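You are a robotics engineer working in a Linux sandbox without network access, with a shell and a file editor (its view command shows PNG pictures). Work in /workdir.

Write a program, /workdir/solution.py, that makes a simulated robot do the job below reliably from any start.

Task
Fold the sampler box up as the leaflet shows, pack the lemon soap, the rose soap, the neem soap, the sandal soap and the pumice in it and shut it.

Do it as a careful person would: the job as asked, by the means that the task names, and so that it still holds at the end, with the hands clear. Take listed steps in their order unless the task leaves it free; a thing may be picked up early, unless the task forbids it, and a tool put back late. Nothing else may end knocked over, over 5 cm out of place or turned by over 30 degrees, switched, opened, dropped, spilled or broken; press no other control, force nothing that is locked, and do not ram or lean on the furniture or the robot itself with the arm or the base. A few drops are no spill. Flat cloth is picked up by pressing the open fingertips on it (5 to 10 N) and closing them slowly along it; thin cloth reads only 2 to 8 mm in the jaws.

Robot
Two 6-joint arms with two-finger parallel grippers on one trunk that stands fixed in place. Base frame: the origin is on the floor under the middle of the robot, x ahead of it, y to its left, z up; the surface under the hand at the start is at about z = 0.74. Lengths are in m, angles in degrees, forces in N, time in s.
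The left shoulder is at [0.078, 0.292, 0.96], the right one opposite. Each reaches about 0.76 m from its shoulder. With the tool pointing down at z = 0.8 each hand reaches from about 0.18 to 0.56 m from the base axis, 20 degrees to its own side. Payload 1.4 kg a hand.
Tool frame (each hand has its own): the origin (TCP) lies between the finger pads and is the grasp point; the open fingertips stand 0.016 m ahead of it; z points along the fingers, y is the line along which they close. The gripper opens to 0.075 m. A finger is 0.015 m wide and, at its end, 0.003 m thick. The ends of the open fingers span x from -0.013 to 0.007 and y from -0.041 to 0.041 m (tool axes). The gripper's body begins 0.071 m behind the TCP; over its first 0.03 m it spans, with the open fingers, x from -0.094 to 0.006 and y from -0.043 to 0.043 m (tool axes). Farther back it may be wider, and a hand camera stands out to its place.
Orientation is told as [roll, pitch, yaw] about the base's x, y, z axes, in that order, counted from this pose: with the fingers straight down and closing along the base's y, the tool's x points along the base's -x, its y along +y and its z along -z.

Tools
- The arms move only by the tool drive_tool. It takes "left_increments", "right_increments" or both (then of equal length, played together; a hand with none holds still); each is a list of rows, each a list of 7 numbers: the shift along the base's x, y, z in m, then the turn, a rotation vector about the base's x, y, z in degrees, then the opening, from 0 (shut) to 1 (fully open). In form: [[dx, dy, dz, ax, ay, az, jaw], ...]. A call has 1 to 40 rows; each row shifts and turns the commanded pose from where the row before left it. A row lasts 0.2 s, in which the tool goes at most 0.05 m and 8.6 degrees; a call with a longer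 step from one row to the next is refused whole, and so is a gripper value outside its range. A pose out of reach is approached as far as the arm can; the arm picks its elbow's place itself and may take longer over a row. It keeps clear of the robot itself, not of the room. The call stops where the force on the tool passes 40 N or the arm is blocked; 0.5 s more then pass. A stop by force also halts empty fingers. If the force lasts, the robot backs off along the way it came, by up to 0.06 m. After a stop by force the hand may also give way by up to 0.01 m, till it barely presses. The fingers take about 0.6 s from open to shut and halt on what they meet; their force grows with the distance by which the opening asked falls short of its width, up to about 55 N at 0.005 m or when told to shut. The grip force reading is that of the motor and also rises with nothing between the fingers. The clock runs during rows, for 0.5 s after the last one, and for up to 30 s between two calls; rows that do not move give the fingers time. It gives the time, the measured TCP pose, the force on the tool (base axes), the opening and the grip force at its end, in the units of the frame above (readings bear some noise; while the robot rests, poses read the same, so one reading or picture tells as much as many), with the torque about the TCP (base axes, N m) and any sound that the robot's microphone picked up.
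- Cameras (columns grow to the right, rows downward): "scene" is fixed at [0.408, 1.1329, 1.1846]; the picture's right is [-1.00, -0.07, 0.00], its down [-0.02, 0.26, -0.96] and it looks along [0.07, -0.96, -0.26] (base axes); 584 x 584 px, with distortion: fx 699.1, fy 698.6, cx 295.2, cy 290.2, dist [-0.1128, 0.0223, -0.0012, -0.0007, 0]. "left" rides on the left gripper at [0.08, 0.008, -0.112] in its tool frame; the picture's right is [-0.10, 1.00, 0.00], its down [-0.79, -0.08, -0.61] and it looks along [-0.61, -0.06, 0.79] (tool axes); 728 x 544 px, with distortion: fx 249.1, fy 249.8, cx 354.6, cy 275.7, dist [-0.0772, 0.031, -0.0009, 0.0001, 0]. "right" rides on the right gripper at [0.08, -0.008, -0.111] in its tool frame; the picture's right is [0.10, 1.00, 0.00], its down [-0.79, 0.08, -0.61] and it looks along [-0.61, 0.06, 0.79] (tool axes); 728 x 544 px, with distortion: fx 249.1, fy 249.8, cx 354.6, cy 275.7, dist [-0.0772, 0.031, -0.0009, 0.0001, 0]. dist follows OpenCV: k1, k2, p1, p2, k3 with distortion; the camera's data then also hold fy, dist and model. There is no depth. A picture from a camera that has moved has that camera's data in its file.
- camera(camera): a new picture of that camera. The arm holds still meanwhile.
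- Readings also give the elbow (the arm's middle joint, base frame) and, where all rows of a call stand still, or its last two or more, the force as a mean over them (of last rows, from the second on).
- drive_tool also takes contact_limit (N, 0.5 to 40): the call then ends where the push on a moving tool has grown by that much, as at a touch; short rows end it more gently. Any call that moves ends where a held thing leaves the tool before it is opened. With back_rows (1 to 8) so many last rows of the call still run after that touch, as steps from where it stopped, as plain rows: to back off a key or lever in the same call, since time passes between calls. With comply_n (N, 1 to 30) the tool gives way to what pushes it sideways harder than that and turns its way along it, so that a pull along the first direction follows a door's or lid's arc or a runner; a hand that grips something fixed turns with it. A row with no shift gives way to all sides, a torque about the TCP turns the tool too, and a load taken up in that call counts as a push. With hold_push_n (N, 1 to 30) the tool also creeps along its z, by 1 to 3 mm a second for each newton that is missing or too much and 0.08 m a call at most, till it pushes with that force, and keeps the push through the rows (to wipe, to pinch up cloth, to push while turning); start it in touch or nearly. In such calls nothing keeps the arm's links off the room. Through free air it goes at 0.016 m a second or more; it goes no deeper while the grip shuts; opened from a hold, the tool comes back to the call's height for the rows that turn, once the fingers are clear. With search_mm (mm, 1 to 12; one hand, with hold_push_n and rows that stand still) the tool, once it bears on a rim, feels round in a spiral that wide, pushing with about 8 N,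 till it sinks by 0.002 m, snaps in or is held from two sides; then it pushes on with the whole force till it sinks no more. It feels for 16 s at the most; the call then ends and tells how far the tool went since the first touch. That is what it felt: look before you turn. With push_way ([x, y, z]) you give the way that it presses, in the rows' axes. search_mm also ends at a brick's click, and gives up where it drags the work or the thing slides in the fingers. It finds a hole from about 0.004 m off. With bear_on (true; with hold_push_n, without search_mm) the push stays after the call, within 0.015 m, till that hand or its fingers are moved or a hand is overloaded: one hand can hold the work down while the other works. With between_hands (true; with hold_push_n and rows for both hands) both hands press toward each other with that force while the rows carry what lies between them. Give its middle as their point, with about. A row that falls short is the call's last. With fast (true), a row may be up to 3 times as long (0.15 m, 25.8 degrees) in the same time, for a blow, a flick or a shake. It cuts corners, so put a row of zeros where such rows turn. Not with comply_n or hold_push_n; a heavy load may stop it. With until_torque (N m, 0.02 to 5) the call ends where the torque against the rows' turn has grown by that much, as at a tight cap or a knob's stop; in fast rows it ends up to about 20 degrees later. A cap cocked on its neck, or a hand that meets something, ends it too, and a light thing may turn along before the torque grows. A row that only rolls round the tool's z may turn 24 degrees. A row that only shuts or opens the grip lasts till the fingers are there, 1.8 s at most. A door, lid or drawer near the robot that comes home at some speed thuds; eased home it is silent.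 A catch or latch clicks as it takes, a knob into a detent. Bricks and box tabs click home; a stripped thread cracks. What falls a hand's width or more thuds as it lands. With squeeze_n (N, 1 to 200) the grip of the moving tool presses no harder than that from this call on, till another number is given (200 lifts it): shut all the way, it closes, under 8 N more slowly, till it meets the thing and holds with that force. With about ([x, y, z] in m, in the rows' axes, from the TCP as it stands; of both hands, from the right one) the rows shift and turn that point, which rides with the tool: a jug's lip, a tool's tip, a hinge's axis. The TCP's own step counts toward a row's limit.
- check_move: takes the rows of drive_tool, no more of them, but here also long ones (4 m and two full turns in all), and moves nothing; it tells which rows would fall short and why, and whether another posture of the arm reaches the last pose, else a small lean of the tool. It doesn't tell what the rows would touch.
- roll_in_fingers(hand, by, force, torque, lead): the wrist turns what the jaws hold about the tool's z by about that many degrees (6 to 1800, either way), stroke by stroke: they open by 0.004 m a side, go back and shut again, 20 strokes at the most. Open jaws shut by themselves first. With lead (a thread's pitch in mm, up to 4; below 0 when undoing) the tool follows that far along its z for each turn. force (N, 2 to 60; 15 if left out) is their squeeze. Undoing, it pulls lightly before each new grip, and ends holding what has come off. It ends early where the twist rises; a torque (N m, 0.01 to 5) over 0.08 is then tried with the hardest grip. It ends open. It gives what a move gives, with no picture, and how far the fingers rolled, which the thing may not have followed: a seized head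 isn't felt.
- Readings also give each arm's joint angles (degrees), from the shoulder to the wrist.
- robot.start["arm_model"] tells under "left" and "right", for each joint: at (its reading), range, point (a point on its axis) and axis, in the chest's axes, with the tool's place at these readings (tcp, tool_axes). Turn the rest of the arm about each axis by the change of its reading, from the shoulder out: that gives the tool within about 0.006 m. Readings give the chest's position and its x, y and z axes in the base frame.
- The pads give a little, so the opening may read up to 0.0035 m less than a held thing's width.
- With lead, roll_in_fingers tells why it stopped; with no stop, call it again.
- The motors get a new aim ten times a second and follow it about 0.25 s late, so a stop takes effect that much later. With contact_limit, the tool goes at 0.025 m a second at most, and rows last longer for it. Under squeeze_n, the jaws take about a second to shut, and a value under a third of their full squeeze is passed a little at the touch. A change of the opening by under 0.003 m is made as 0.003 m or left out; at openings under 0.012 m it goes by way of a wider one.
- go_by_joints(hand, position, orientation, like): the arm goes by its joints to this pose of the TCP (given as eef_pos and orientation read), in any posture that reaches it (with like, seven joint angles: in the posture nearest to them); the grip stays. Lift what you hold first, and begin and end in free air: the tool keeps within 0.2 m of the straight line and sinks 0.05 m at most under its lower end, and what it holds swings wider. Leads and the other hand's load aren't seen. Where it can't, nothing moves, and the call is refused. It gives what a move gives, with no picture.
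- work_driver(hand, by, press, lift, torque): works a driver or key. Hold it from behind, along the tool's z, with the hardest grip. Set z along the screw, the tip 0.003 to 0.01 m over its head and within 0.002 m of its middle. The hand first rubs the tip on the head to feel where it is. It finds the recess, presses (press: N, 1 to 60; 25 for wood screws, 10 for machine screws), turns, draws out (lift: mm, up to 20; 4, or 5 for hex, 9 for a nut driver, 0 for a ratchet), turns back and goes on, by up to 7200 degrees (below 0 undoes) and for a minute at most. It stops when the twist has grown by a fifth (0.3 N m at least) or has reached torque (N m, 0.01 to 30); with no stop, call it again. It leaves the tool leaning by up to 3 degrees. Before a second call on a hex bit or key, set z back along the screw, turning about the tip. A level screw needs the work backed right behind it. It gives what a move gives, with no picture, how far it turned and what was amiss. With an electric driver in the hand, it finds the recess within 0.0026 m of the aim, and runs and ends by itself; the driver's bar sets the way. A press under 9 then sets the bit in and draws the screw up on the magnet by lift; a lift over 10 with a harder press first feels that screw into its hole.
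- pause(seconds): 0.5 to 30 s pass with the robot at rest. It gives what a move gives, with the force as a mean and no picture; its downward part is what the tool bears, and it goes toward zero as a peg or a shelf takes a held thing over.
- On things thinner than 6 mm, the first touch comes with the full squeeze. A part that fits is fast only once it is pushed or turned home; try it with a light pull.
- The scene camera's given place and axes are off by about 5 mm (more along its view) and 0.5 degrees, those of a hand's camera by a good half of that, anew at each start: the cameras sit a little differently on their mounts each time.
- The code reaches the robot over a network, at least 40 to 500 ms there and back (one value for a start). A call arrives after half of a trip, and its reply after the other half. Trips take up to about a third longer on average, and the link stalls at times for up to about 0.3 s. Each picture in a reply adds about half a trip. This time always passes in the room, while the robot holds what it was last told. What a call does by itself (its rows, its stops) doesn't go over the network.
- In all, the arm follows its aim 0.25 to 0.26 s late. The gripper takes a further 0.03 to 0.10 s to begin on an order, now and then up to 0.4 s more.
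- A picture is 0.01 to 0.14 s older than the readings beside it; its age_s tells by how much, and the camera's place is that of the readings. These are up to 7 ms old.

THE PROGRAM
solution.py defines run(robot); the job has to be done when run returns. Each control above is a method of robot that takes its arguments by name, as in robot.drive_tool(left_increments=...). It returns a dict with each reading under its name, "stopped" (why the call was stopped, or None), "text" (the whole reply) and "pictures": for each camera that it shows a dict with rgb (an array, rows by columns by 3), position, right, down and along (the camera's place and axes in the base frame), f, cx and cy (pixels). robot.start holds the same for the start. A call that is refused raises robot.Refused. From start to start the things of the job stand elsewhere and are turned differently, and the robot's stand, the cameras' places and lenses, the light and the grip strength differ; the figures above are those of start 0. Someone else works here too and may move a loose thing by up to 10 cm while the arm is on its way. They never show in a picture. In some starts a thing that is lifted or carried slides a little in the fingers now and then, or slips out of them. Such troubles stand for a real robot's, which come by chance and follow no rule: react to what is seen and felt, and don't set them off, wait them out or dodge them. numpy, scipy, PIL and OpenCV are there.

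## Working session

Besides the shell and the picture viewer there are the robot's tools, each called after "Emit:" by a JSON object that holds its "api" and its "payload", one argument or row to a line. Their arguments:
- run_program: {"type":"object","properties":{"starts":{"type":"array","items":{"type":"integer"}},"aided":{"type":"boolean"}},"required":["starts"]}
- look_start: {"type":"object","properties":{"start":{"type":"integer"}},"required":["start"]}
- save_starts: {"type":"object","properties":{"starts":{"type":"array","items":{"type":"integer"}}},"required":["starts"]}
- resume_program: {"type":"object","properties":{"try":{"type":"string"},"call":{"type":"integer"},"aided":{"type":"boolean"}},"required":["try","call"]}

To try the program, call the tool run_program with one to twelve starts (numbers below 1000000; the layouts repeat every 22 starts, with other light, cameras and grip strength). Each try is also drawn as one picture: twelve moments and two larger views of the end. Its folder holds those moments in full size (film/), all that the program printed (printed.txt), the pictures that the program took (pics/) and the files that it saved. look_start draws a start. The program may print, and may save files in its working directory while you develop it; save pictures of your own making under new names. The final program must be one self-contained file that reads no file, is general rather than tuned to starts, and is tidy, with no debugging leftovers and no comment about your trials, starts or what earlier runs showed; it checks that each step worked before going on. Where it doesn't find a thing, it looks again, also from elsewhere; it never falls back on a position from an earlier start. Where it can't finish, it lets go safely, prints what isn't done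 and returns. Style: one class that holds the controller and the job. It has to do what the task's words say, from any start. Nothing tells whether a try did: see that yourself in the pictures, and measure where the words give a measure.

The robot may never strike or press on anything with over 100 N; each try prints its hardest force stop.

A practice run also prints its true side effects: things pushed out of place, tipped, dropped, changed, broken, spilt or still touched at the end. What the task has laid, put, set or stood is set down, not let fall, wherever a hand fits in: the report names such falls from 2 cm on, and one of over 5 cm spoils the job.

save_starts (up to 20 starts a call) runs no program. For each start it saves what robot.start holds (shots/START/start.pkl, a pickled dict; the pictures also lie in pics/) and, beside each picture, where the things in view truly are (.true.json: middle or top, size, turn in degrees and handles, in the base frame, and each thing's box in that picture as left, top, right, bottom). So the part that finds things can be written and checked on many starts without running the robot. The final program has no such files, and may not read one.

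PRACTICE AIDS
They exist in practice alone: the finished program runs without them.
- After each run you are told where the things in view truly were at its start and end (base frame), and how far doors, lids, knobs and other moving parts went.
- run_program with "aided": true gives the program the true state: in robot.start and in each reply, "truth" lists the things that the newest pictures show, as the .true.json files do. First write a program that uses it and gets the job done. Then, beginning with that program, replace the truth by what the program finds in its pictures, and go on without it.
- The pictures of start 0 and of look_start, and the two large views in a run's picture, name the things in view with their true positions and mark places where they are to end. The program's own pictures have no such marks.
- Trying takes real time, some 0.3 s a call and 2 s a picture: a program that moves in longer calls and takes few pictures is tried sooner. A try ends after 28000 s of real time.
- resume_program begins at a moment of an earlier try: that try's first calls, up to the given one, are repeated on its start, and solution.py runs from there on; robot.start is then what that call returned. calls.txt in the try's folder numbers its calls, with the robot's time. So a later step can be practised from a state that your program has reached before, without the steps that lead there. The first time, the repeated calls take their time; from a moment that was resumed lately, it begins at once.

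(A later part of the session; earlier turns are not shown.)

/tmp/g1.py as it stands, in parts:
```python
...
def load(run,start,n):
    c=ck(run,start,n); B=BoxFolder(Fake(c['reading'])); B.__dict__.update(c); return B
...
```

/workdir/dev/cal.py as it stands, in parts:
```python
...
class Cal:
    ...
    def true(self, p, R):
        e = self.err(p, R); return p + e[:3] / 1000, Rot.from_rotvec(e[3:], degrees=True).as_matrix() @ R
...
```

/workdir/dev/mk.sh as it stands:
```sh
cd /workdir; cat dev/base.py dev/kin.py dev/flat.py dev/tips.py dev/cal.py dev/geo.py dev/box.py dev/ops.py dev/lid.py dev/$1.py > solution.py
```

```bash
cd /workdir && cat /tmp/m3.py; awk '/===== pack/{p=1} p' runs/090_start3/log.txt | grep 'SPOT\|TROUBLE\|!\|slide' | cut -c1-190 | head -24; python3 - <<'E'
import json,glob,numpy as np
for st in range(22):
    P={}
    for f in glob.glob(f'/workdir/shots/{st}/pics/*.true.json'):
        j=json.load(open(f)); L=j if isinstance(j,list) else j.get('things',j)
        for t in L:
            if 'soap' in t['name'] or t['name']=='pumice': P[t['name'][:3]]=np.array(t['centre'][:2])*1000
    print(st,' '.join(f"{n}({p[0]:.0f},{p[1]:.0f})r{np.hypot(p[0]-60,abs(p[1])-300):.0f}" for n,p in P.items() if np.hypot(p[0]-60,abs(p[1])-300)>500 or p[0]<270))
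E
```

```text
exec(open('/workdir/dev/off.py').read())
ims=[]
for k in map(int,sys.argv[1:]):
    st=pickle.load(open(f'/workdir/shots/{k}/start.pkl','rb')); F=Fake({**st,'text':''}); F.camera=lambda camera:{'pictures':st['pictures'],'text':''}; B=BoxFolder(F); B.find_box()
    V=[B.look(s) for s in (1,-1,0)]; t0=time.time(); B.map_table([B.aimed(v) for v in V if v]); y=B.work_y; area=B.off_work_area(y); W=B.in_the_way(y); txt=''
    im=np.dstack([(B.clutter>0)*(B.on_table()>0)*120+40]*3).astype(np.uint8); im[area==0]+=np.uint8([0,50,50]); im[footprint([B.origin+BLANK@B.axes.T])]//=np.uint8([3,2,1])
    for n in B.soaps: im[footprint([soap_corners(B.soaps[n])])]=(255,0,0) if n not in W else (0,0,255)
    for n in W:
        soap=B.soaps[n]; g=max(B.grips(n), key=lambda grip: grip.ease - 0.05 * grip.pitch + 0.01 * grip.s * soap.place[1]); sp=B.free_spot(n,g.s,area)[0]; txt+=f' {n[:3]} e{g.ease:.0f} s{g.s} p{g.pitch}'
        cv2.line(im,tuple(cells(soap.place)[::-1].tolist()),tuple(cells(sp)[::-1].tolist()),(0,255,0),1); soap.place=sp+(0,0,9); soap.yaw=90*g.by_ends; im[footprint([soap_corners(soap)])]=(0,255,0)
    print(k,f'near {B.near_edge:.0f} left {B.left_edge:.0f} y {y}',[round(B.stage_x(s,y)) for s in('walls','front','lid')],f'cost {B.trouble_at(y):.0f}',txt,'| left over',B.in_the_way(y),'| hard',[n[:3] for n in B.soaps if max(B.grips(n)).ease<0],f'{time.time()-t0:.0f}s')
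    im=np.ascontiguousarray(im[::-1,::-1]); cv2.putText(im,str(k),(5,215),0,0.55,(0,255,255),2); ims.append(im)
sheet(ims,6)
#409 t827 pick:5<pack_next:16 SPOT neem soap box 218/235 m0.87 [362. 160.] 86 h18 true [366. 163.   9.] 86  [373,-51,0 e-3,-5,-0.3] B35 L32~ P58~ wl103 wr101~
#420 t841 put:15<pack_next:17 SPOT neem soap box 152/169 m0.75 [348. -24.] 89 h18 true [348. -20.  12.] -90 (-27, 31, True) [373,-51,0 e-2,-5,-0.3] B35 L32 P58~ wl103 wr101~
#422 t847 pick:5<pack_next:16 SPOT lemon soap box 60/66 m0.75 [462. 149.] -15 h18 true [463. 152.   9.] -16  [373,-51,0 e-2,-5,-0.3] B35 L32 P58 wl103 wr101~
#433 t865 put:15<pack_next:17 SPOT lemon soap box 180/195 m0.79 [352. -89.] 89 h18 true [351. -83.  12.] 89 (-27, -31, True) [373,-51,0 e-1,-5,-0.3] B35 L32 P58~ wl103~ wr101
#436 t875 pick:5<pack_next:16 SPOT rose soap box 136/146 m0.93 [ 417. -289.] -24 h18 true [ 420. -282.    9.] -24  [373,-51,0 e-1,-6,-0.3] B35 L32 P58~ wl103~ wr101
#447 t890 put:15<pack_next:17 SPOT rose soap box 202/218 m0.73 [401. -13.] -1 h18 true [400.  -7.  12.] 0 (25, 43, False) [373,-51,0 e-1,-6,-0.3] B34 L33(26) P58~ wl102 wr101~
#450 t899 pick:5<shift_soap:9 SPOT pumice box 0/0 m0.90 [625. 167.] 84 h18 true [628. 173.   9.] 82  [373,-51,0 e-1,-6,-0.3] B34 L33(26) P58 wl102 wr101~
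#459 t913 put:15<shift_soap:10 SPOT pumice box 97/106 m0.90 [461. 198.] 88 h18 true [462. 202.   9.] 88  [373,-51,0 e-1,-6,-0.3] B34 L33 P58 wl102 wr101~
#461 t917 pick:5<pack_next:16 SPOT pumice box 34/34 m0.82 [461. 198.] 88 h18 true [462. 202.   9.] 88  [373,-51,0 e-1,-6,-0.3] B34 L33 P58 wl102 wr101~
#472 t935 put:15<pack_next:17 SPOT pumice box 124/125 m0.80 [402. -56.] -0 h18 true [401. -51.  12.] 0 (25, 0, False) [373,-51,0 e-1,-6,-0.3] B34 L33 P58~ wl102~ wr101~
#473 t939 park:4<slide_soap:11 l@-95,284,130 w75.0 F1,0,-0 [373,-51,0] wl102 wr101 
#474 t945 slide_soap:12<shift_soap:5 r@274,-189,84 w75.0 F-2,-1,0 [373,-51,0] L33 P58 wr101 
#475 t945 slide_soap:13<shift_soap:5 SPOT sandal soap box 0/0 m0.83 [ 685. -243.] -53 h18 true [ 687. -238.    9.] -54  [373,-51,0 e-1,-6,-0.3] B34~ L33 P58 wl102~ wr101
#476 t947 slide_soap:17<shift_soap:5 r@317,-186,34 w0.0 F-4,-0,0 [373,-51,0] L33 P58 wr101 
#477 t952 slide_soap:18<shift_soap:5 r@228,-193,20 w0.0 F-0,-1,0 [373,-51,0] B34 L33 P58 wr101 
#478 t953 slide_soap:20<shift_soap:5 r@192,-197,85 w75.0 F2,1,-1 [373,-51,0] B34 L33 P58 wr101 
#479 t953 slide_soap:21<shift_soap:5 SPOT sandal soap box 0/0 m0.82 [ 587. -246.] -51 h18 true [ 586. -238.    9.] -54  [373,-51,0 e-1,-6,-0.3] B34 L33 P58 wl102~ wr101
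#481 t958 pick:5<shift_soap:9 SPOT sandal soap box 143/175 m0.91 [ 586. -244.] -54 h18 true [ 586. -238.    9.] -54  [373,-51,0 e-1,-5,-0.3] B34 L33 P58 wl102~ wr101
#490 t971 put:15<shift_soap:10 SPOT sandal soap box 144/179 m0.88 [ 464. -261.] 89 h18 true [ 466. -254.    9.] -90  [373,-51,0 e-1,-5,-0.3] B34 L33 P58 wl102~ wr101
#492 t976 pick:5<pack_next:16 SPOT sandal soap box 96/97 m0.88 [ 465. -263.] 90 h18 true [ 466. -254.    9.] -90  [373,-51,0 e-1,-5,-0.3] B34 L33 P58 wl102~ wr101
#503 t992 put:15<pack_next:17 SPOT sandal soap box 189/221 m0.79 [ 404. -100.] -1 h18 true [404. -95.  12.] -1 (25, -43, False) [373,-51,0 e-1,-5,-0.3] B34 L33 P58~ wl102~ wr101
0 nee(627,235)r571
1 
2 nee(218,152)r216
3 san(687,-238)r630 pum(628,173)r582
4 san(569,-116)r541 pum(610,264)r551
5 san(568,-260)r510
6 lem(229,129)r240 ros(247,-261)r191
7 ros(594,-285)r534 pum(590,183)r543
8 
9 
10 
11 nee(266,172)r243 san(220,-306)r160
12 ros(663,-262)r604
13 pum(592,326)r533
14 lem(709,11)r710 nee(569,17)r582
15 lem(262,107)r279 nee(210,196)r183 pum(537,97)r518
16 lem(535,78)r524 san(592,-308)r532
17 pum(630,264)r571
18 lem(540,86)r526 ros(567,-248)r510 san(249,-272)r191
19 nee(607,293)r547
20 nee(589,128)r556
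21 nee(542,71)r534 pum(620,54)r612
```

```bash
cd /workdir && cat mk.sh && wc -l prog/* && cat prog/d_ctl.py
```

```text
#!/bin/sh
# mk.sh            -> final solution.py
# mk.sh FILE [run call] -> development build with dev/FILE.py as the experiment
cd /workdir; cat prog/[a-y]_*.py > solution.py
if [ -n "$1" ]; then cat dev/harness.py dev/$1.py >> solution.py
  if [ -n "$2" ]; then echo "RESUME = ('$2', $3)" >> solution.py; else echo "RESUME = None" >> solution.py; fi
fi
python3 -m py_compile solution.py
  318 prog/a_geo.py
  249 prog/b_see.py
  143 prog/c_find.py
  407 prog/d_ctl.py
  301 prog/e_table.py
  213 prog/f_tray.py
  210 prog/g_lid.py
   71 prog/h_job.py
 1912 total
# ---------------------------------------------------------------- the robot and the job

# Where a point of the tool is to go, in the box's axes, and the force with which it is to push there.
Way = namedtuple('Way', 'place axes jaw point push', defaults=(PAD, None))
# A pose of the tool in the terms of the robot's readings.
Goal = namedtuple('Goal', 'p R jaw')
# How a hand takes a soap: by its ends or by its sides, and how well it can.
Grip = namedtuple('Grip', 'ease s name by_ends yaw pitch')
# The soaps' places in the box, and whether the hand holds them by their ends there.
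SLOTS = [(25, 43, False), (25, -43, False), (25, 0, False), (-27, 31, True), (-27, -31, True)]
BLANK = np.vstack(SLABS)
CAMERA_MODES = {0: slice(20, 26), 1: slice(26, 43), -1: slice(43, 60)}
LOCAL_ERROR = vec(2, 2, 1.5, 0.25, 0.25, 0.25)
PLAY = vec(0.5, 0.5, 0.4, 0.15, 0.15, 0.12)
FRONT_EDGE = vec(-65.5, 0, 1)


def likeness(a, b):
    """How alike the arm's local errors are at two sets of joint angles."""
    return np.exp(-0.5 * ((np.array(a)[:, None] - np.array(b)) ** 2).sum(2) / 25 ** 2)


def within_limits(s, goal, point):
    """The goal, turned about a point of the tool as far as it takes to keep the wrist within reach and range."""
    for _ in range(8):
        q = inverse(s, goal.p, goal.R)[0]
        excess = q - np.clip(q, JOINT_LOW + 1.5, JOINT_HIGH - 1.5)
        excess[3] += np.sign(q[3]) * np.clip(33 - q[2], 0, 6)
        if np.abs(excess[3:]).max() < 0.2:
            break
        R = forward(s, q - excess * (0, 0, 0, 0.35, 1, 1))[1]
        goal = Goal(goal.p + (goal.R - R) @ point, R, goal.jaw)
    return goal


def shifted(way, x=0, y=0, z=0):
    return way._replace(place=way.place + vec(x, y, z), push=None)


def backed(way, by):
    return shifted(way, *(-by * way.axes[:, 2]))


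def on(frame, way):
    """A way point given in a frame of its own, in the box's axes."""
    origin, R = frame
    return way._replace(place=origin + R @ way.place, axes=R @ way.axes, push=None if way.push is None else R @ way.push)


def wing_grip(s, frame, fold=0, jaw=0, out=0, along=62, lean=50, upright_by=0, under=0):
    """The hand at a wing that is folded so far; out < -12 takes it over the crease, onto the lid itself."""
    R = Rx(s * fold)
    place = vec(along, s * 77, -under) + R @ (0, s * (12 + out), 0)
    return on(frame, Way(place, R @ Ry(90 - upright_by) @ sideways(s, lean), jaw))


def flap_grip(s, frame, fold=0, jaw=0, out=0):
    R = Ry(90 - fold) @ sideways(s, 55)
    return on(frame, Way(119.2 * EX + Ry(-fold) @ (12, s * 48, 0) - out * R[:, 2], R, jaw))


class BoxFolder:
    """Keeps one joint estimate of the box's pose and folds and of the arms' and cameras' errors, and works by it."""

    def __init__(self, robot):
        self.robot, self.reading = robot, robot.start
        self.goal = {s: Goal(*self.read_pose(s), min(75, self.width(s))) for s in SIDES}
        self.state = np.r_[400, np.zeros(59)]
        self.spread = np.diag(np.r_[np.ones(6), np.full(14, 0.5), 5, 5, 5, 0.5, 0.5, 0.5, np.ones(34)] ** 2)
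        self.visited = {s: SimpleNamespace(q=[], columns=[], whiten=None) for s in SIDES}
        self.mounts, self.recent = {s: [] for s in SIDES}, []
        self.origin, self.axes = vec(400, 0, 0), np.eye(3)
        self.soaps, self.packed, self.held, self.laid_aside = {}, {}, {}, []
        self.near_edge = self.left_edge = self.clutter = self.work_y = None
        self.far, self.clicks, self.locked = 1, 0, False

    # ------------------------------------------------------------ readings and estimates

    def call(self, tool, **arguments):
        reply = getattr(self.robot, tool)(**arguments)
        if tool != 'camera':
            self.reading = reply
        self.clicks += reply['text'].partition('heard:')[2].count('click')
        return reply

    def read_pose(self, s):
        R = Rotation.from_euler('xyz', self.reading[HAND[s] + '_orientation'], degrees=True).as_matrix()
        return np.array(self.reading[HAND[s] + '_eef_pos']) * 1000 - TABLE, R @ DOWN

    def width(self, s):
        return self.reading[HAND[s] + '_gripper_width'] * 1000

    def error_map(self, s, q):
        """The matrix that gives a tool's pose error from the state, and the share of it that no picture has told."""
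        M = np.zeros((6, len(self.state)))
        M[:, CAMERA_MODES[s]] = error_modes(s, q)
        visited = self.visited[s]
        if not visited.q:
            return M, 1.0
        weights = visited.whiten @ likeness(visited.q, [q])[:, 0]
        M[:, visited.columns] = np.kron(weights, np.diag(LOCAL_ERROR))
        return M, max(0, 1 - weights @ weights)

    def visit(self, s, q):
        """Adds the local error at a new posture to the state."""
        if self.error_map(s, q)[1] > 0.08:
            visited = self.visited[s]
            visited.q.append(q)
            visited.columns += range(len(self.state), len(self.state) + 6)
            visited.whiten = np.linalg.inv(np.linalg.cholesky(likeness(visited.q, visited.q)))
            self.state, self.spread = np.r_[self.state, np.zeros(6)], block_diag(self.spread, np.eye(6))

    def true_pose(self, s, p, R):
        error = self.error_map(s, inverse(s, p, R)[0])[0] @ self.state
        return p + error[:3], turn(error[3:]) @ R

    def tip(self, s, point=PAD):
        """Where a point of the tool is, in the box's axes."""
        p, R = self.true_pose(s, *self.read_pose(s))
        return self.axes.T @ (p + R @ point - self.origin)

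    def arm(self, s, q=None, jaw=None):
        q = inverse(s, *self.read_pose(s))[0] if q is None else q
        return arm_solids(s, q, *self.true_pose(s, *forward(s, q)), self.width(s) if jaw is None else jaw)

    def angle(self, *fold):
        return self.state[5 + FOLDS.index(fold if len(fold) > 1 else fold[0])]

    def sure(self, fold):
        return fold == 'base' or self.spread[(5 + FOLDS.index(fold),) * 2] < 16.1

    def folded(self, fold, least):
        return self.sure(fold) and self.angle(fold) > least

    def reset(self, i, value, sigma):
        self.state[i], self.spread[i], self.spread[:, i] = value, 0, 0
        self.spread[i, i], self.recent = sigma ** 2, []

    def expect(self, fold, angle, sigma):
        self.reset(5 + FOLDS.index(fold), angle, sigma)

    def doubt(self, shift=3, heading=2, lean=0.4):
        """The box has been touched: it lies on the table, about where it was."""
        for i, sigma in ((0, shift), (1, shift), (5, heading)):
            self.spread[i, i] += sigma ** 2
        for i, sigma in ((2, lean), (3, lean), (4, lean)):
            self.reset(i, 0, sigma)

    def reframe(self):
        """Lays the box's axes where the tray stands, or would stand if it weren't tipped over its front edge."""
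        self.axes = Rz(self.state[5])
        self.origin = (self.state[:3] + self.axes @ (Ry(self.state[4]) @ FRONT_EDGE - FRONT_EDGE)) * (1, 1, 0)

    # ------------------------------------------------------------ looking

    def picture(self, s):
        """A new picture of a hand's camera, or of the scene camera (s = 0), with what is known of its error."""
        name = HAND.get(s, 'scene')
        view = make_view(self.call('camera', camera=name)['pictures'][name])
        view.pivot, view.noise = view.eye, 0.3 * PLAY
        view.errors = np.eye(len(self.state))[CAMERA_MODES[0]]
        if s:
            view.pivot, R = self.read_pose(s)
            if self.width(s) > 70 and len(self.mounts[s]) < 9:
                offset = find_fingertips(view, view.pivot, R, self.width(s))
                self.mounts[s] += [offset] if offset is not None and np.abs(offset).max() < 12 else []
            if self.mounts[s]:
                view.eye = view.eye - R @ np.median(self.mounts[s], 0)
            q = inverse(s, view.pivot, R)[0]
            self.visit(s, q)
            view.errors, untold = self.error_map(s, q)
            view.noise = np.sqrt(PLAY ** 2 + untold * LOCAL_ERROR ** 2)
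        aimed = self.aimed(view)
        screen_off(aimed, [BEAM], 8)
        for hand in SIDES:
            solids = self.arm(hand)
            margin = 1 if hand == s else 6 if len(self.visited[hand].q) > 2 else 20
            screen_off(aimed, solids[:-5] if hand == s else solids, margin)
        return view

    def aimed(self, view):
        return moved(view, view.errors @ self.state[:view.errors.shape[1]], view.pivot)

    def fit(self, view):
        """The estimate as it would be after a picture, and how well the picture's edges match each panel."""
        G = np.vstack([np.eye(20, len(self.state)), view.errors])
        prior, spread = G @ self.state, G @ self.spread @ G.T + np.diag(np.r_[np.full(20, 0.02), view.noise] ** 2)
        found, information, hits, shown = track(view, view.pivot, prior, spread, [self.aimed(v) for v in self.recent])
        stiffness = np.linalg.inv(spread)
        gain = self.spread @ G.T @ stiffness
        spread = self.spread - gain @ (spread - np.linalg.inv(information)) @ gain.T
        return SimpleNamespace(state=self.state + gain @ (found - prior), spread=(spread + spread.T) / 2, hits=hits,
                               shown=shown, surprise=(found - prior) @ stiffness @ (found - prior))

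    def learn(self, view):
        """Takes in what a picture tells of the box. False where the box isn't where it was expected."""
        view.fit = fit = self.fit(view)
        amiss = np.flatnonzero(fit.hits[1:] < 0.4 * fit.shown[1:] - 2.5) + 1
        worst = amiss[np.argsort((fit.hits - fit.shown)[amiss])].tolist()
        for suspects in (worst[:1], worst[1:2], worst)[:len(worst) * (fit.hits.sum() > 30)]:
            spread = self.spread
            self.spread = spread.copy()
            for k in np.flatnonzero(CARRIED[:, suspects].any(1)):
                self.spread[5 + k, 5 + k] += (45 if k in suspects else 3) ** 2
            again, self.spread = self.fit(view), spread
            if again.hits.sum() > fit.hits.sum() + 8:
                view.fit = fit = again
                break
        if fit.hits.sum() < max(20, 0.7 * fit.shown.sum()) or fit.surprise > 90:
            return False
        self.state, self.spread, self.recent = fit.state, fit.spread, self.recent[-2:] + [view]
        return True

    def recover(self, view, headings):
        """Looks for the box all over a picture, as after someone has moved it."""
        before = self.state.copy(), self.spread.copy()
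        found, score = search_box(self.aimed(view), self.state, headings)
        if score > 0.2:
            for i, sigma in enumerate((10, 12, 0.5, 0.5, 0.5, 4)):
                self.reset(i, found[i], sigma)
            if self.learn(view) and view.fit.hits.sum() > 40:
                return True
        self.state, self.spread = before
        return False

    def find_lid(self, view):
        """Looks for the lid at all its angles: first by the box's silhouette, then by its edges."""
        def matched(angles, sigma=3.9):
            self.expect('back', angles[0], sigma)
            self.expect('lid', angles[1], sigma)
            return self.fit(view).hits.sum()

        back, lid, doubt = lid_by_silhouette(self.aimed(view), self.state)
        if doubt < 12:
            near = [(min(back + a, 90), lid - 1.5 * a + b) for a in (0, -6, 6, -12, 12) for b in (0, -6, 6)]
            matched(max(near, key=matched))

    def look(self, s):
        """Updates the estimate from a new picture, and gives that picture if the box was found in it."""
        view = self.picture(s)
        if self.locked and not (self.sure('back') and self.sure('lid')):
            self.find_lid(view)
        if self.learn(view) or self.recover(view, self.state[5] + np.arange(-42, 43, 6)):
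            self.reframe()
            return view
        return None

    # ------------------------------------------------------------ moving

    def pose(self, s, way):
        """What a hand's readings are when it is at a way point."""
        wanted = self.axes @ way.axes
        place = self.origin + self.axes @ np.array(way.place, float) - wanted @ way.point
        p, R = place, wanted
        for _ in range(3):
            error = self.error_map(s, inverse(s, p, R)[0])[0] @ self.state
            p, R = place - error[:3], turn(-error[3:]) @ wanted
        return Goal(p, R, way.jaw)

    def aim(self, s, way):
        """The goal that takes a hand to a way point."""
        if isinstance(way, Goal):
            return within_limits(s, way, PAD)
        return self.pushing(s, within_limits(s, self.pose(s, way), way.point), way.push, way.point)

    def pushing(self, s, goal, force, point=PAD):
        """The goal beyond this one at which the soft joints exert a force (in the box's axes) there."""
        q, margin = inverse(s, goal.p, goal.R)
        if force is None or margin < -10:
            return goal
        give = jacobian(s, q, point)[0] @ (self.axes @ np.array(force, float)) / JOINT_STIFFNESS
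        return Goal(*forward(s, q + np.degrees(give)), goal.jaw)

    def move(self, paths, step=30, swing=7, **options):
        """Takes the hands along their paths together, in rows of at most step mm and swing degrees."""
        paths = {s: [self.aim(s, way) for way in ways] for s, ways in paths.items()}
        rows, at = {s: [] for s in paths}, {s: self.goal[s] for s in paths}
        for i in range(max(map(len, paths.values()))):
            to = {s: path[min(i, len(path) - 1)] for s, path in paths.items()}
            legs = {s: np.r_[to[s].p - at[s].p, turn_of(to[s].R @ at[s].R.T)] for s in paths}
            count = max(math.ceil(max(np.linalg.norm(leg[:3]) / step, np.linalg.norm(leg[3:]) / swing, 0.5))
                        for leg in legs.values())
            for s, leg in legs.items():
                jaws = np.clip(np.linspace(at[s].jaw, to[s].jaw, count + 1)[1:] / 75, 0, 1)
                rows[s] += [np.r_[leg[:3] / 1000 / count, leg[3:] / count, jaw].tolist() for jaw in jaws]
            at = to
        for first in range(0, len(next(iter(rows.values()))), 40):
            reply = self.call('drive_tool', **{HAND[s] + '_increments': rows[s][first:first + 40] for s in rows},
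                              **options)
            short = [s for s in SIDES if reply['stopped'] or f'{HAND[s]} hand out of reach' in reply['text']]
            if short:
                break
        self.goal.update(at)
        for s in short:
            self.goal[s] = Goal(*self.read_pose(s), self.goal[s].jaw)
        if 'left the tool' in (reply['stopped'] or ''):
            self.soaps.pop(self.held.pop(next(iter(paths)), None), None)
        if reply['stopped']:
            raise RuntimeError(reply['stopped'])
        if any(np.linalg.norm(self.goal[s].p - at[s].p) > 10 for s in short if s in at):
            raise RuntimeError('a hand could not reach its place')

    def pause(self, seconds):
        self.call('pause', seconds=seconds)

    def rise(self, s, by, jaw=None):
        goal = self.goal[s]
        self.move({s: [Goal(goal.p + by * EZ, goal.R, goal.jaw if jaw is None else jaw)]})

    def things(self, but=None):
        """The box's panels and the soaps that lie on the table."""
        lying = self.soaps.keys() - self.packed.keys() - {but, *self.held.values()}
        return box_solids(self.state) + [soap_corners(self.soaps[name]) for name in lying]

    def room(self, s, q, jaw, obstacles):
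        """How much nearer than wanted a hand at q comes to the box, the robot or what stands on the table."""
        solids = self.arm(s, q, jaw)
        as_read = arm_solids(s, q, *forward(s, q), jaw)
        load = [cuboid((-32, 32), (-32, 32), (-12, 18)) + solids[0].mean(0) - 8 * EZ] if s in self.held else []
        return vec(clearance(solids + load, obstacles.box, 15), clearance(solids, obstacles.arm, 25),
                   clearance(as_read, obstacles.robot, 18), min(45, *(solid[:, 2].min() for solid in solids + load)))

    def plan(self, s, goal):
        """Joint angles along a path to the goal that keeps clear of everything."""
        other = inverse(-s, *self.read_pose(-s))[0]
        obstacles = SimpleNamespace(box=self.things(), arm=self.arm(-s) + [BEAM],
                                    robot=arm_solids(-s, other, *forward(-s, other), self.width(-s)) + [BEAM])
        jaw, ends = max(goal.jaw, self.width(s)), [self.goal[s], goal]
        start, end = [inverse(s, e.p, e.R)[0] for e in ends]
        wanted = np.minimum(self.room(s, start, jaw, obstacles), self.room(s, end, jaw, obstacles)) - 2
        lack = {}

        def leg(a, b):
            far = np.linalg.norm(forward(s, a)[0] - forward(s, b)[0])
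            return np.linspace(a, b, 2 + int(max(np.abs(b - a).max() / 7, far / 40)))[1:]

        def lack_on(a, b):
            if (*a, *b) not in lack:
                lack[(*a, *b)] = max((wanted - self.room(s, q, jaw, obstacles)).max()
                                     for q in np.linspace(a, b, 2 * len(leg(a, b)) + 1)[1:])
            return lack[(*a, *b)]

        vias = []
        for e in ends:
            ways = [45 * EZ, -50 * e.R[:, 2], 100 * EZ, vec(0, s * 90, 30), vec(0, s * 140, 90), vec(-40, s * 60, 90)]
            vias.append([q for q, margin in (inverse(s, e.p + way, e.R) for way in ways) if margin > 1])
        routes = [[]] + [[q] for q in vias[0] + vias[1]] + [[a, b] for a in vias[0] for b in vias[1]]
        routes = [list(zip([start] + route, route + [end])) for route in routes]
        routes.sort(key=lambda route: sum(len(leg(a, b)) for a, b in route))
        best = next((route for route in routes if all(lack_on(a, b) <= 0 for a, b in route)), None)
        best = best or min(routes, key=lambda route: max(lack_on(a, b) for a, b in route))
        return [q for a, b in best for q in leg(a, b)]

    def travel(self, s, way):
        """Takes a hand through free air to a way point, and lets it come to rest."""
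        goal = self.aim(s, way)
        if inverse(s, goal.p, goal.R)[1] < -2:
            raise RuntimeError('a place is out of reach')
        if goal.jaw < self.goal[s].jaw - 10:
            self.rise(s, 0, goal.jaw)
        self.move({s: [Goal(*forward(s, q), goal.jaw) for q in self.plan(s, goal)] + [goal]}, step=48, swing=8.4)
        p, R = self.read_pose(s)
        if np.linalg.norm(p - goal.p) > 5 or np.linalg.norm(turn_of(R @ goal.R.T)) > 3:
            self.goal[s] = Goal(p, R, goal.jaw)
            self.move({s: [goal]})

    def park(self, s):
        """Takes a hand out of the way, to its own side."""
        place = vec(280, np.clip(self.origin[1] + s * 290, -380, 380), 150)
        if np.linalg.norm(self.goal[s].p - place) > 40:
            self.travel(s, Goal(place, upright(s * 25, 0, -s * 70), 75))

    def servo(self, paths, **options):
        """Moves as move does, then makes up for what the hands fell short under the load."""
        self.move(paths, **options)
        ends = {s: path[-1] for s, path in paths.items()}
        lags = {s: np.clip((way.place - self.tip(s, way.point)) * (1.1, 1, 0.8), -8, 8) for s, way in ends.items()}
        self.move({s: [way._replace(place=way.place + lags[s])] for s, way in ends.items()}, **options)

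    def approach(self, s, way):
        """Takes a hand to a way point near its work, and makes sure from there of where the box is."""
        self.travel(s, way)
        origin, heading = self.origin, self.state[5]
        if not self.look(s):
            raise RuntimeError('the box is not to be seen')
        if np.linalg.norm(self.origin - origin) > 25 or abs(self.state[5] - heading) > 8:
            raise RuntimeError('the box has been moved')

    def inspect(self, s):
        """Looks at the box, first with this hand, until all its folds are known."""
        for hand, u, lean in ((s, 0, 10), (-s, 0, 10), (s, -50, 25), (-s, -50, 25)):
            self.park(-hand)
            self.travel(hand, Way(vec(u, hand * 30, 110), sideways(hand, lean), 75))
            if self.look(hand) and all(self.sure(fold) for fold in FOLDS):
                return

    def repeat(self, done, step):
        for _ in range(3):
            if not done():
                step()
        if not done():
            raise RuntimeError('a fold does not stay')

    def wing_in(self, s):
        return self.folded(('wing', s), 88)
```

```bash
cd /workdir && cat prog/e_table.py && cat prog/h_job.py
```

```text
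    # ------------------------------------------------------------ the table

    def find_box(self):
        """Finds the box with the scene camera, else with a hand's camera."""
        if not any(self.recover(self.picture(s), np.arange(-180, 180, 6)) for s in (0, *SIDES)):
            raise RuntimeError('the box is not to be seen')
        self.reframe()

    def survey(self):
        """Looks at the blank from several postures of each hand, which tells the arms' errors, and maps the table."""
        self.find_box()
        views = [self.look(s) for s in (*SIDES, 0)]
        middle = np.clip(self.origin, (340, -90, 0), (370, 90, 0))
        for s in sorted(SIDES, key=lambda s: s * self.read_pose(s)[0][1]):
            self.park(-s)
            for place, R in (((-20, s * 170, 210), upright(0, 5)), ((20, s * 110, 170), upright(0, -25)),
                             ((-10, s * 40, 80), upright(0, 5)), ((-20, s * 30, 130), upright(s * 5, -5, -s * 70)),
                             ((0, s * 40, 80), sideways(s, 38))):
                self.travel(s, Goal(middle + place, R, 75))
                views.append(self.look(s))
        self.map_table([self.aimed(view) for view in views + [self.look(0)] if view])

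    def map_table(self, views):
        """Finds the soaps, the table's near and left edges, and how far each spot is from other things."""
        for name in SOAPS:
            found = [soap for soap in (find_soap(view, name) for view in views) if soap]
            votes = [sum(b.match - 0.6 for b in found if np.linalg.norm(a.place - b.place) < 25) for a in found]
            agreed = [soap for soap, vote in zip(found, votes) if vote > 0.8 * max(votes)]
            if agreed:
                self.soaps[name] = max(agreed, key=lambda soap: soap.whole + soap.match - 0.1 * soap.blur)
        places = np.array([self.origin] + [soap.place for soap in self.soaps.values()])
        near, left = places[:, 0].min(), places[:, 1].max()
        self.near_edge = near - table_reach(views, vec(near, self.origin[1], 0), -EX)
        self.left_edge = left + table_reach(views, vec(self.near_edge + 240, left, 0), EY)
        bare = np.any([bare_table(view) for view in views], 0) | (distance_to(footprint(self.things())) < 19)
        self.clutter = distance_to(~bare & (self.on_table() > 20))
        self.work_y = min(np.arange(-95, 96, 10.0), key=self.trouble_at)
        self.far = 1 if self.work_y < 0 else -1

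    def on_table(self):
        """How far each spot of the map lies inside the table's edges."""
        return np.minimum(GRID[..., 0] - self.near_edge, self.left_edge - GRID[..., 1])

    def stage_x(self, stage, y):
        """How far out the box stands for a stage: clear of the robot, on the table, short of what stands behind it."""
        wanted, least, overhang = {'walls': (358, 350, 107), 'front': (398, 384, 102), 'lid': (378, 368, 76)}[stage]
        while wanted > least and lookup(self.clutter, vec(wanted, y, 0) + BLANK[BLANK[:, 0] > 200]).min() < 10:
            wanted -= 2
        return max(wanted, min(self.near_edge + overhang, 385 if stage == 'walls' else 440))

    def slid(self, x, y, shifted_by, turned_by):
        """The box's origin and axes at these shares of its shift and its turn to a place, lid away from the robot."""
        start, R = self.origin + 52 * self.axes[:, 0], Rz(wrap(self.state[5]) * (1 - turned_by))
        return start + shifted_by * (vec(x + 52, y, 0) - start) - 52 * R[:, 0], R

    def off_work_area(self, y):
        """How far each spot of the map is from where the blank and the fingers will pass."""
        first, last = self.stage_x('walls', y), self.stage_x('front', y)
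        solids = [origin + BLANK @ R.T for origin, R in (self.slid(first, y, t, t) for t in np.linspace(0, 1, 25))]
        solids += [vec(last, y, 0) + BLANK, cuboid((first - 140, last + 120), (y - 150, y + 150), (0,))]
        return distance_to(footprint(solids))

    def in_the_way(self, y):
        area = self.off_work_area(y)
        return [name for name, soap in self.soaps.items()
                if lookup(area, soap_corners(soap)).min() < (10, 3, 3, 0)[min(3, self.laid_aside.count(name))]]

    def trouble_at(self, y):
        """How awkward it would be to fold the box at this y."""
        x, far_out = self.stage_x('walls', y), self.stage_x('front', y)
        flank = np.array([vec(x + u, y + s * 150, 0) for u in range(-110, 240, 10) for s in SIDES])
        cramped = max(0, y + 150 - self.left_edge) + max(0, 15 - lookup(self.clutter, flank).min())
        stretched = max(0, abs(y) - 70 + 1.5 * (x - 358)) + 0.3 * max(0, 35 - abs(y))
        trouble, area = 10 * cramped + 4 * max(0, 398 - far_out) + stretched, self.off_work_area(y)
        for name in self.in_the_way(y):
            spot, cost = self.free_spot(name, 1 if self.soaps[name].place[1] > y else -1, area)
            area = np.minimum(area, np.linalg.norm(GRID - spot, axis=2) - 25)
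            trouble += 20 + 0.15 * cost
        return trouble

    def drag_blank(self):
        """Slides the flat blank toward its place under a fingertip of each hand, and turns it by up to 55 degrees."""
        def carried(way):
            return [on((self.axes.T @ (origin - self.origin), self.axes.T @ R), way)._replace(axes=way.axes)
                    for origin, R in poses]

        place, heading = (self.stage_x('walls', self.work_y), self.work_y), wrap(self.state[5])
        share = min(1, 55 / max(abs(heading), 1))
        stroke = share * math.hypot(np.linalg.norm(self.slid(*place, 1, 0)[0] - self.origin), 3 * heading)
        # The blank trails the soft wrists, so they go too far and come back.
        poses = [self.slid(*place, t * (1 + 18 / stroke), t * (1 + 48 / stroke)) for t in np.linspace(0, share, 9)]
        poses.append(self.slid(*place, share, share))
        across, obstacles, paths = poses[4][1].T @ EY, self.things()[len(PANELS):], {}
        for s in SIDES:
            postures = [self.axes.T @ upright(s * lean, -pitch) for lean in (20, 30, 40) for pitch in (0, 15, 28)]
            options = [carried(Way(s * 100 * across + 3 * EZ, R, 0, lowest_tip(R))) for R in postures]
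            paths[s] = max(options, key=lambda path: min(5, *(self.ease(s, way, obstacles) for way in path[::8])))
        self.park(-1)
        for s in SIDES:
            self.approach(s, shifted(paths[s][0], z=70))
        self.move({s: [shifted(path[0], z=9)] for s, path in paths.items()})
        self.move({s: [path[0]._replace(push=-9 * EZ)] for s, path in paths.items()}, step=3)
        self.move({s: [way._replace(push=-9 * EZ) for way in path[1:]] for s, path in paths.items()}, step=12)
        self.move({s: [path[-1], shifted(path[-1], z=70)] for s, path in paths.items()})
        self.state[:2], self.state[5] = poses[-1][0][:2], heading * (1 - share)
        self.doubt(10, 5)
        self.reframe()

    def place_blank(self):
        """Brings the blank to where its side walls are folded."""
        for _ in range(8):
            s = max(SIDES, key=lambda s: self.angle('side', s) - 15 * s * self.far)
            off = np.r_[self.origin[:2] - (self.stage_x('walls', self.work_y), self.work_y), wrap(self.state[5])]
            if (np.abs(off) < ((10, 15, 5) if self.folded(('side', s), 55) else (15, 22, 9))).all():
                return
            if self.folded(('side', s), 55):
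                self.grip_side(s, 'walls', 0, 13)
                self.unpinch(s)
            else:
                self.drag_blank()
            if not (self.look(s) or self.look(0)):
                self.find_box()
        raise RuntimeError('the box does not slide to its place')

    # ------------------------------------------------------------ the soaps

    def seek(self, name):
        """Looks for a soap with the scene camera, then with each hand from above."""
        for s, x, y in ((0, 0, 0), (1, 340, 190), (-1, 340, -230), (1, 400, 60), (-1, 400, -100), (0, 0, 0)):
            if s:
                self.park(-s)
                self.travel(s, Goal(vec(x, y, 220), upright(0, 5 if x < 380 else -25), 75))
            if self.spot(s, name):
                return
        raise RuntimeError(f'the {name} is not to be seen')

    def spot(self, s, name):
        """Notes where a new picture shows a soap, and whether that is in the box."""
        view = self.picture(s)
        if self.learn(view):
            self.reframe()
        soap = find_soap(self.aimed(view), name)
        if not soap or soap.match < 0.8 and lookup(self.clutter, soap.place) < 8:
            return None
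        self.soaps[name] = soap
        u, v, _ = self.axes.T @ (soap.place - self.origin)
        self.packed.pop(name, None)
        if self.locked and abs(u) < 48 and abs(v) < 66:
            free = set(SLOTS) - set(self.packed.values())
            self.packed[name] = min(free, key=lambda slot: math.dist(slot[:2], (u, v)))
        return soap

    def at_soap(self, grip, place, yaw, slack=16):
        """The hand round a soap that lies at a place of the table."""
        size = self.soaps[grip.name].size
        place = vec(*place[:2], place[2] + size[2] / 2 - 7)
        return Way(self.axes.T @ (place - self.origin), self.axes.T @ Rz(yaw) @ upright(0, -grip.pitch),
                   size[0 if grip.by_ends else 1] + slack, vec(-4, 0, 9))

    def ease(self, s, way, obstacles):
        """How easily a hand gets to a way point, by its reach and by what it has to keep clear of. Below 0: not."""
        p, R, _ = self.pose(s, way)
        q, margin = inverse(s, p, R)
        if margin < 4:
            return margin - 24
        solids = self.arm(s, q, way.jaw)
        points = np.vstack(solids)
        aside = lookup(self.clutter, points[points[:, 2] < 48]).min(initial=12)
        beam = clearance(solids + arm_solids(s, q, p, R, way.jaw), [BEAM], 30)
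        return min(margin - 4, clearance(solids, obstacles, 12) - 2, beam - 14, 0.7 * aside + 1,
                   np.vstack(solids[10:])[:, 2].min() - 22, 0.1 * (s * p[1] + 210))

    def grips(self, name):
        """The ways to take a soap where it lies."""
        soap, obstacles = self.soaps[name], self.things(but=name)
        grips = [Grip(0, s, name, bool(k % 2), soap.yaw + 90 * k, pitch)
                 for s in SIDES for k in range(4) for pitch in (5, 14, 22, 32, 40)]
        return [grip._replace(ease=min(self.ease(grip.s, shifted(self.at_soap(grip, soap.place, grip.yaw), z=z), obstacles)
                                       for z in (0, 40))) for grip in grips]

    def pick(self, grip):
        """Looks at the soap from close by, takes it and lifts it a little."""
        s, name, soap = grip.s, grip.name, self.soaps[grip.name]
        self.park(-s)
        self.travel(s, backed(self.at_soap(grip, soap.place, grip.yaw), 60)._replace(jaw=75))
        seen = self.spot(s, name)
        if not seen:
            del self.soaps[name]
        if not seen or np.linalg.norm(seen.place - soap.place) > 20 or abs(wrap(seen.yaw - soap.yaw, 180)) > 20:
            raise RuntimeError(f'the {name} has been moved')
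        way = self.at_soap(grip, seen.place, grip.yaw + wrap(seen.yaw - soap.yaw, 180))
        self.move({s: [backed(way, 26), backed(way, 22)]})
        self.move({s: [way]}, step=10)
        self.move({s: [way._replace(jaw=0)]}, squeeze_n=18)
        if abs(self.width(s) - (way.jaw - 17.5)) > 5:
            raise RuntimeError(f'the fingers missed the {name}')
        self.held[s] = name
        self.rise(s, 32)

    def check_hold(self, s):
        if self.width(s) < 12:
            name = self.held.pop(s)
            del self.soaps[name]
            raise RuntimeError(f'the {name} has slipped out')

    def put(self, grip, way, in_box=False):
        """Carries the soap to a way point, sets it down and looks whether it lies there."""
        s, shut = grip.s, way._replace(jaw=0)
        self.check_hold(s)
        self.travel(s, shifted(shut, z=62 if in_box else 32))
        if in_box:
            if not (self.look(s) or self.look(0)):
                raise RuntimeError('the box is not to be seen')
            self.travel(s, shifted(shut, z=58))
        self.check_hold(s)
        self.move({s: [shifted(shut, z=10)]}, step=20)
        self.move({s: [shifted(shut, z=-1)]}, step=5)
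        del self.held[s]
        above = shifted(way, (25 - way.place[0]) * in_box, 0, 80)._replace(jaw=75)
        self.move({s: [way, way, shifted(way, z=25), shifted(way, z=70), above]}, squeeze_n=200)
        if not self.spot(s, grip.name):
            del self.soaps[grip.name]

    def free_spot(self, name, s, area):
        """The nearest spot for a soap that a hand reaches well, clear of an area and of all else; and its cost."""
        others = distance_to(footprint(self.things(but=name)))
        room = np.min([self.clutter - 45, 3 * (self.on_table() - 36), others - 50, area - 38, GRID[..., 0] - 255], 0)
        reach = np.linalg.norm(GRID[..., :2] - (60, s * 300), axis=2)
        cost = np.linalg.norm(GRID - self.soaps[name].place, axis=2) + 4 * np.maximum(0, reach - 410)
        cost += 40 * np.maximum(0, -room) - 2 * np.minimum(room, 12) + 4 * np.maximum(0, 220 - reach)
        return GRID[np.unravel_index(cost.argmin(), cost.shape)], cost.min()

    def shift_soap(self, name, area):
        """Lays a soap out of an area, where it is easy to take."""
        soap = self.soaps[name]
        grip = max(self.grips(name), key=lambda grip: grip.ease - 0.05 * grip.pitch + 0.01 * grip.s * soap.place[1])
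        if grip.ease < -1:
            return self.slide_soap(name, area)
        spot, obstacles = self.free_spot(name, grip.s, area)[0] + (0, 0, soap.place[2]), self.things(but=name)
        yaw = max((0, -30 * grip.s, -90 * grip.s, 30 * grip.s),
                  key=lambda yaw: min(5, self.ease(grip.s, self.at_soap(grip, spot, yaw), obstacles)))
        self.pick(grip)
        self.put(grip, self.at_soap(grip, spot, yaw))

    def slide_soap(self, name, area):
        """Slides a soap that can't be taken where it lies, under a fingertip, toward where it can."""
        def on_top(s, pitch, roll):
            place = self.soaps[name].place * (1, 1, 2)
            R = self.axes.T @ Rz(math.degrees(math.atan2(place[1] - s * 300, place[0] - 60))) @ upright(0, -pitch, roll)
            return Way(self.axes.T @ (place - self.origin), R, 0, lowest_tip(R))

        obstacles = self.things(but=name)
        postures = [(s, pitch, roll) for pitch in (20, -20, 30, 40, 48, 55) for s in SIDES for roll in (0, 60, -60, 90, -90)]
        posture = max(postures, key=lambda posture: min(4, self.ease(posture[0], on_top(*posture), obstacles)))
        s = posture[0]
        self.park(-s)
        self.travel(s, backed(on_top(*posture), 75)._replace(jaw=75))
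        if self.spot(s, name):
            way, stroke = on_top(*posture), self.free_spot(name, s, area)[0] - self.soaps[name].place * (1, 1, 0)
            ahead, length = self.axes.T @ unit(stroke), np.clip(np.linalg.norm(stroke) + 10, 40, 90)
            end = shifted(way, *(length * ahead))
            self.move({s: [backed(way, 40), shifted(way, z=14)]})
            self.move({s: [shifted(way, *(by * ahead))._replace(push=pull * ahead - 7 * EZ)
                           for by, pull in ((0, 0), (5, 3), (length, 3))] + [end]}, step=8)
            self.move({s: [shifted(end, z=20), backed(end, 75)._replace(jaw=75)]})
        if not self.spot(s, name):
            del self.soaps[name]

    def find_soaps(self):
        for name in SOAPS:
            if name not in self.soaps:
                self.seek(name)

    def clear_way(self):
        """Lays aside the soaps that lie where the box is to be folded."""
        self.find_soaps()
        for name in self.in_the_way(self.work_y)[:1]:
            self.shift_soap(name, self.off_work_area(self.work_y))
            self.laid_aside.append(name)

    def pack_next(self):
        """Packs the soap that is easiest to pack, or else lays one where it will be easy."""
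        def in_slot(grip, slot):
            place = self.origin + self.axes @ vec(*slot[:2], 3 + self.soaps[grip.name].place[2])
            return self.at_soap(grip, place, self.state[5], 4)

        self.find_soaps()
        loose = [name for name in SOAPS if name not in self.packed]
        grips = [grip for name in loose for grip in self.grips(name) if grip.ease > 0]
        free, box = [slot for slot in SLOTS if slot not in self.packed.values()], box_solids(self.state)
        ends = [box[FOLDS.index(fold)] for fold in ('front', 'inner', 'back', 'lid', 'flap')]
        choices = [(min(grip.ease, self.ease(grip.s, in_slot(grip, slot), ends)), grip, slot)
                   for grip in grips for slot in free if slot[2] == grip.by_ends and grip.pitch < 35]
        choices = [(min(ease, 3) - 0.1 * grip.pitch, grip, slot) for ease, grip, slot in choices if ease > 0]
        if choices:
            _, grip, slot = max(choices)
            self.pick(grip)
            self.put(grip, in_slot(grip, slot), True)
        elif loose:
            self.shift_soap(max(grips).name if grips else loose[0], distance_to(footprint(box)) - 25)

    def press_lid(self):
        """Presses the lid's front edge down with two fingertips."""
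        s, way = -self.far, Way(vec(-35, 0, 49), upright(), 60)
        self.park(-s)
        self.approach(s, shifted(way, z=90))
        self.expect('lid', 92, 6)
        self.move({s: [shifted(way, z=30), shifted(way, z=10), way._replace(push=-3 * EZ)]}, step=6)
        self.pause(3)
        self.move({s: [shifted(way, z=12)]}, step=3)
        self.rise(s, 80)
        self.inspect(s)

    # ------------------------------------------------------------ the job

    def let_go(self):
        """Sets down what the hands hold, opens them and draws them back."""
        for s in SIDES:
            goal = Goal(*self.read_pose(s), 0)
            with suppress(RuntimeError, self.robot.Refused):
                if self.held.get(s) and self.width(s) > 12:
                    self.move({s: [goal._replace(p=goal.p + (8 - self.tip(s)[2]) * EZ)]}, contact_limit=8)
            self.soaps.pop(self.held.pop(s, None), None)
            with suppress(RuntimeError, self.robot.Refused):
                if self.tip(s)[2] < 200 and np.abs(self.tip(s)[:2]).max() < 200 or self.tip(s)[2] < 60:
                    self.unpinch(s, max(self.width(s) + 12, 25 * (self.width(s) > 1.2)))
        self.doubt(6, 3, 1)

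    def achieve(self, what, done, act, tries=4):
        """Acts until a step is seen to be done."""
        for _ in range(tries):
            if done():
                return
            try:
                act()
            except (RuntimeError, self.robot.Refused) as trouble:
                print(f'Trouble while trying to {what}: {trouble}')
                self.let_go()
                with suppress(RuntimeError, self.robot.Refused):
                    self.inspect(-self.far)
        if not done():
            raise RuntimeError(f'could not {what}')

    def steps(self):
        """The job: for each step what it is, how to tell that it is done, and how to do it."""
        yield 'find the box', lambda: self.work_y is not None, self.survey
        yield 'make room', lambda: len(self.soaps) == len(SOAPS) and not self.in_the_way(self.work_y), self.clear_way, 12
        for s in SIDES:
            yield f'fold the {HAND[s]} side up', lambda: self.folded(('side', s), 83), lambda: self.raise_side(s)
        for end in SIDES:
            for s in SIDES:
                yield f'fold a {HAND[s]} ear in', lambda: self.folded(('ear', s, end), 78), lambda: self.fold_ear(s, end)
        yield 'crease the front wall', lambda: self.folded('front', 11), self.crease_front
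        yield 'lock the front wall', lambda: self.locked, self.lock_front
        yield 'fold the lid', lambda: all(map(self.wing_in, SIDES)) and self.folded('flap', 40), self.fold_lid
        yield 'pack the soaps and the pumice', lambda: len(self.packed) == len(SOAPS), self.pack_next, 20
        yield 'shut the lid', lambda: self.lid_down(165), self.shut_lid
        yield 'press the lid home', lambda: self.lid_down(176), self.press_lid

    def work(self):
        try:
            for step in self.steps():
                self.achieve(*step)
        except RuntimeError as trouble:
            print(f'Not done: I {trouble}, nor what comes after that.')
        for s in SIDES:
            with suppress(RuntimeError, self.robot.Refused):
                self.park(s)


def run(robot):
    BoxFolder(robot).work()
```

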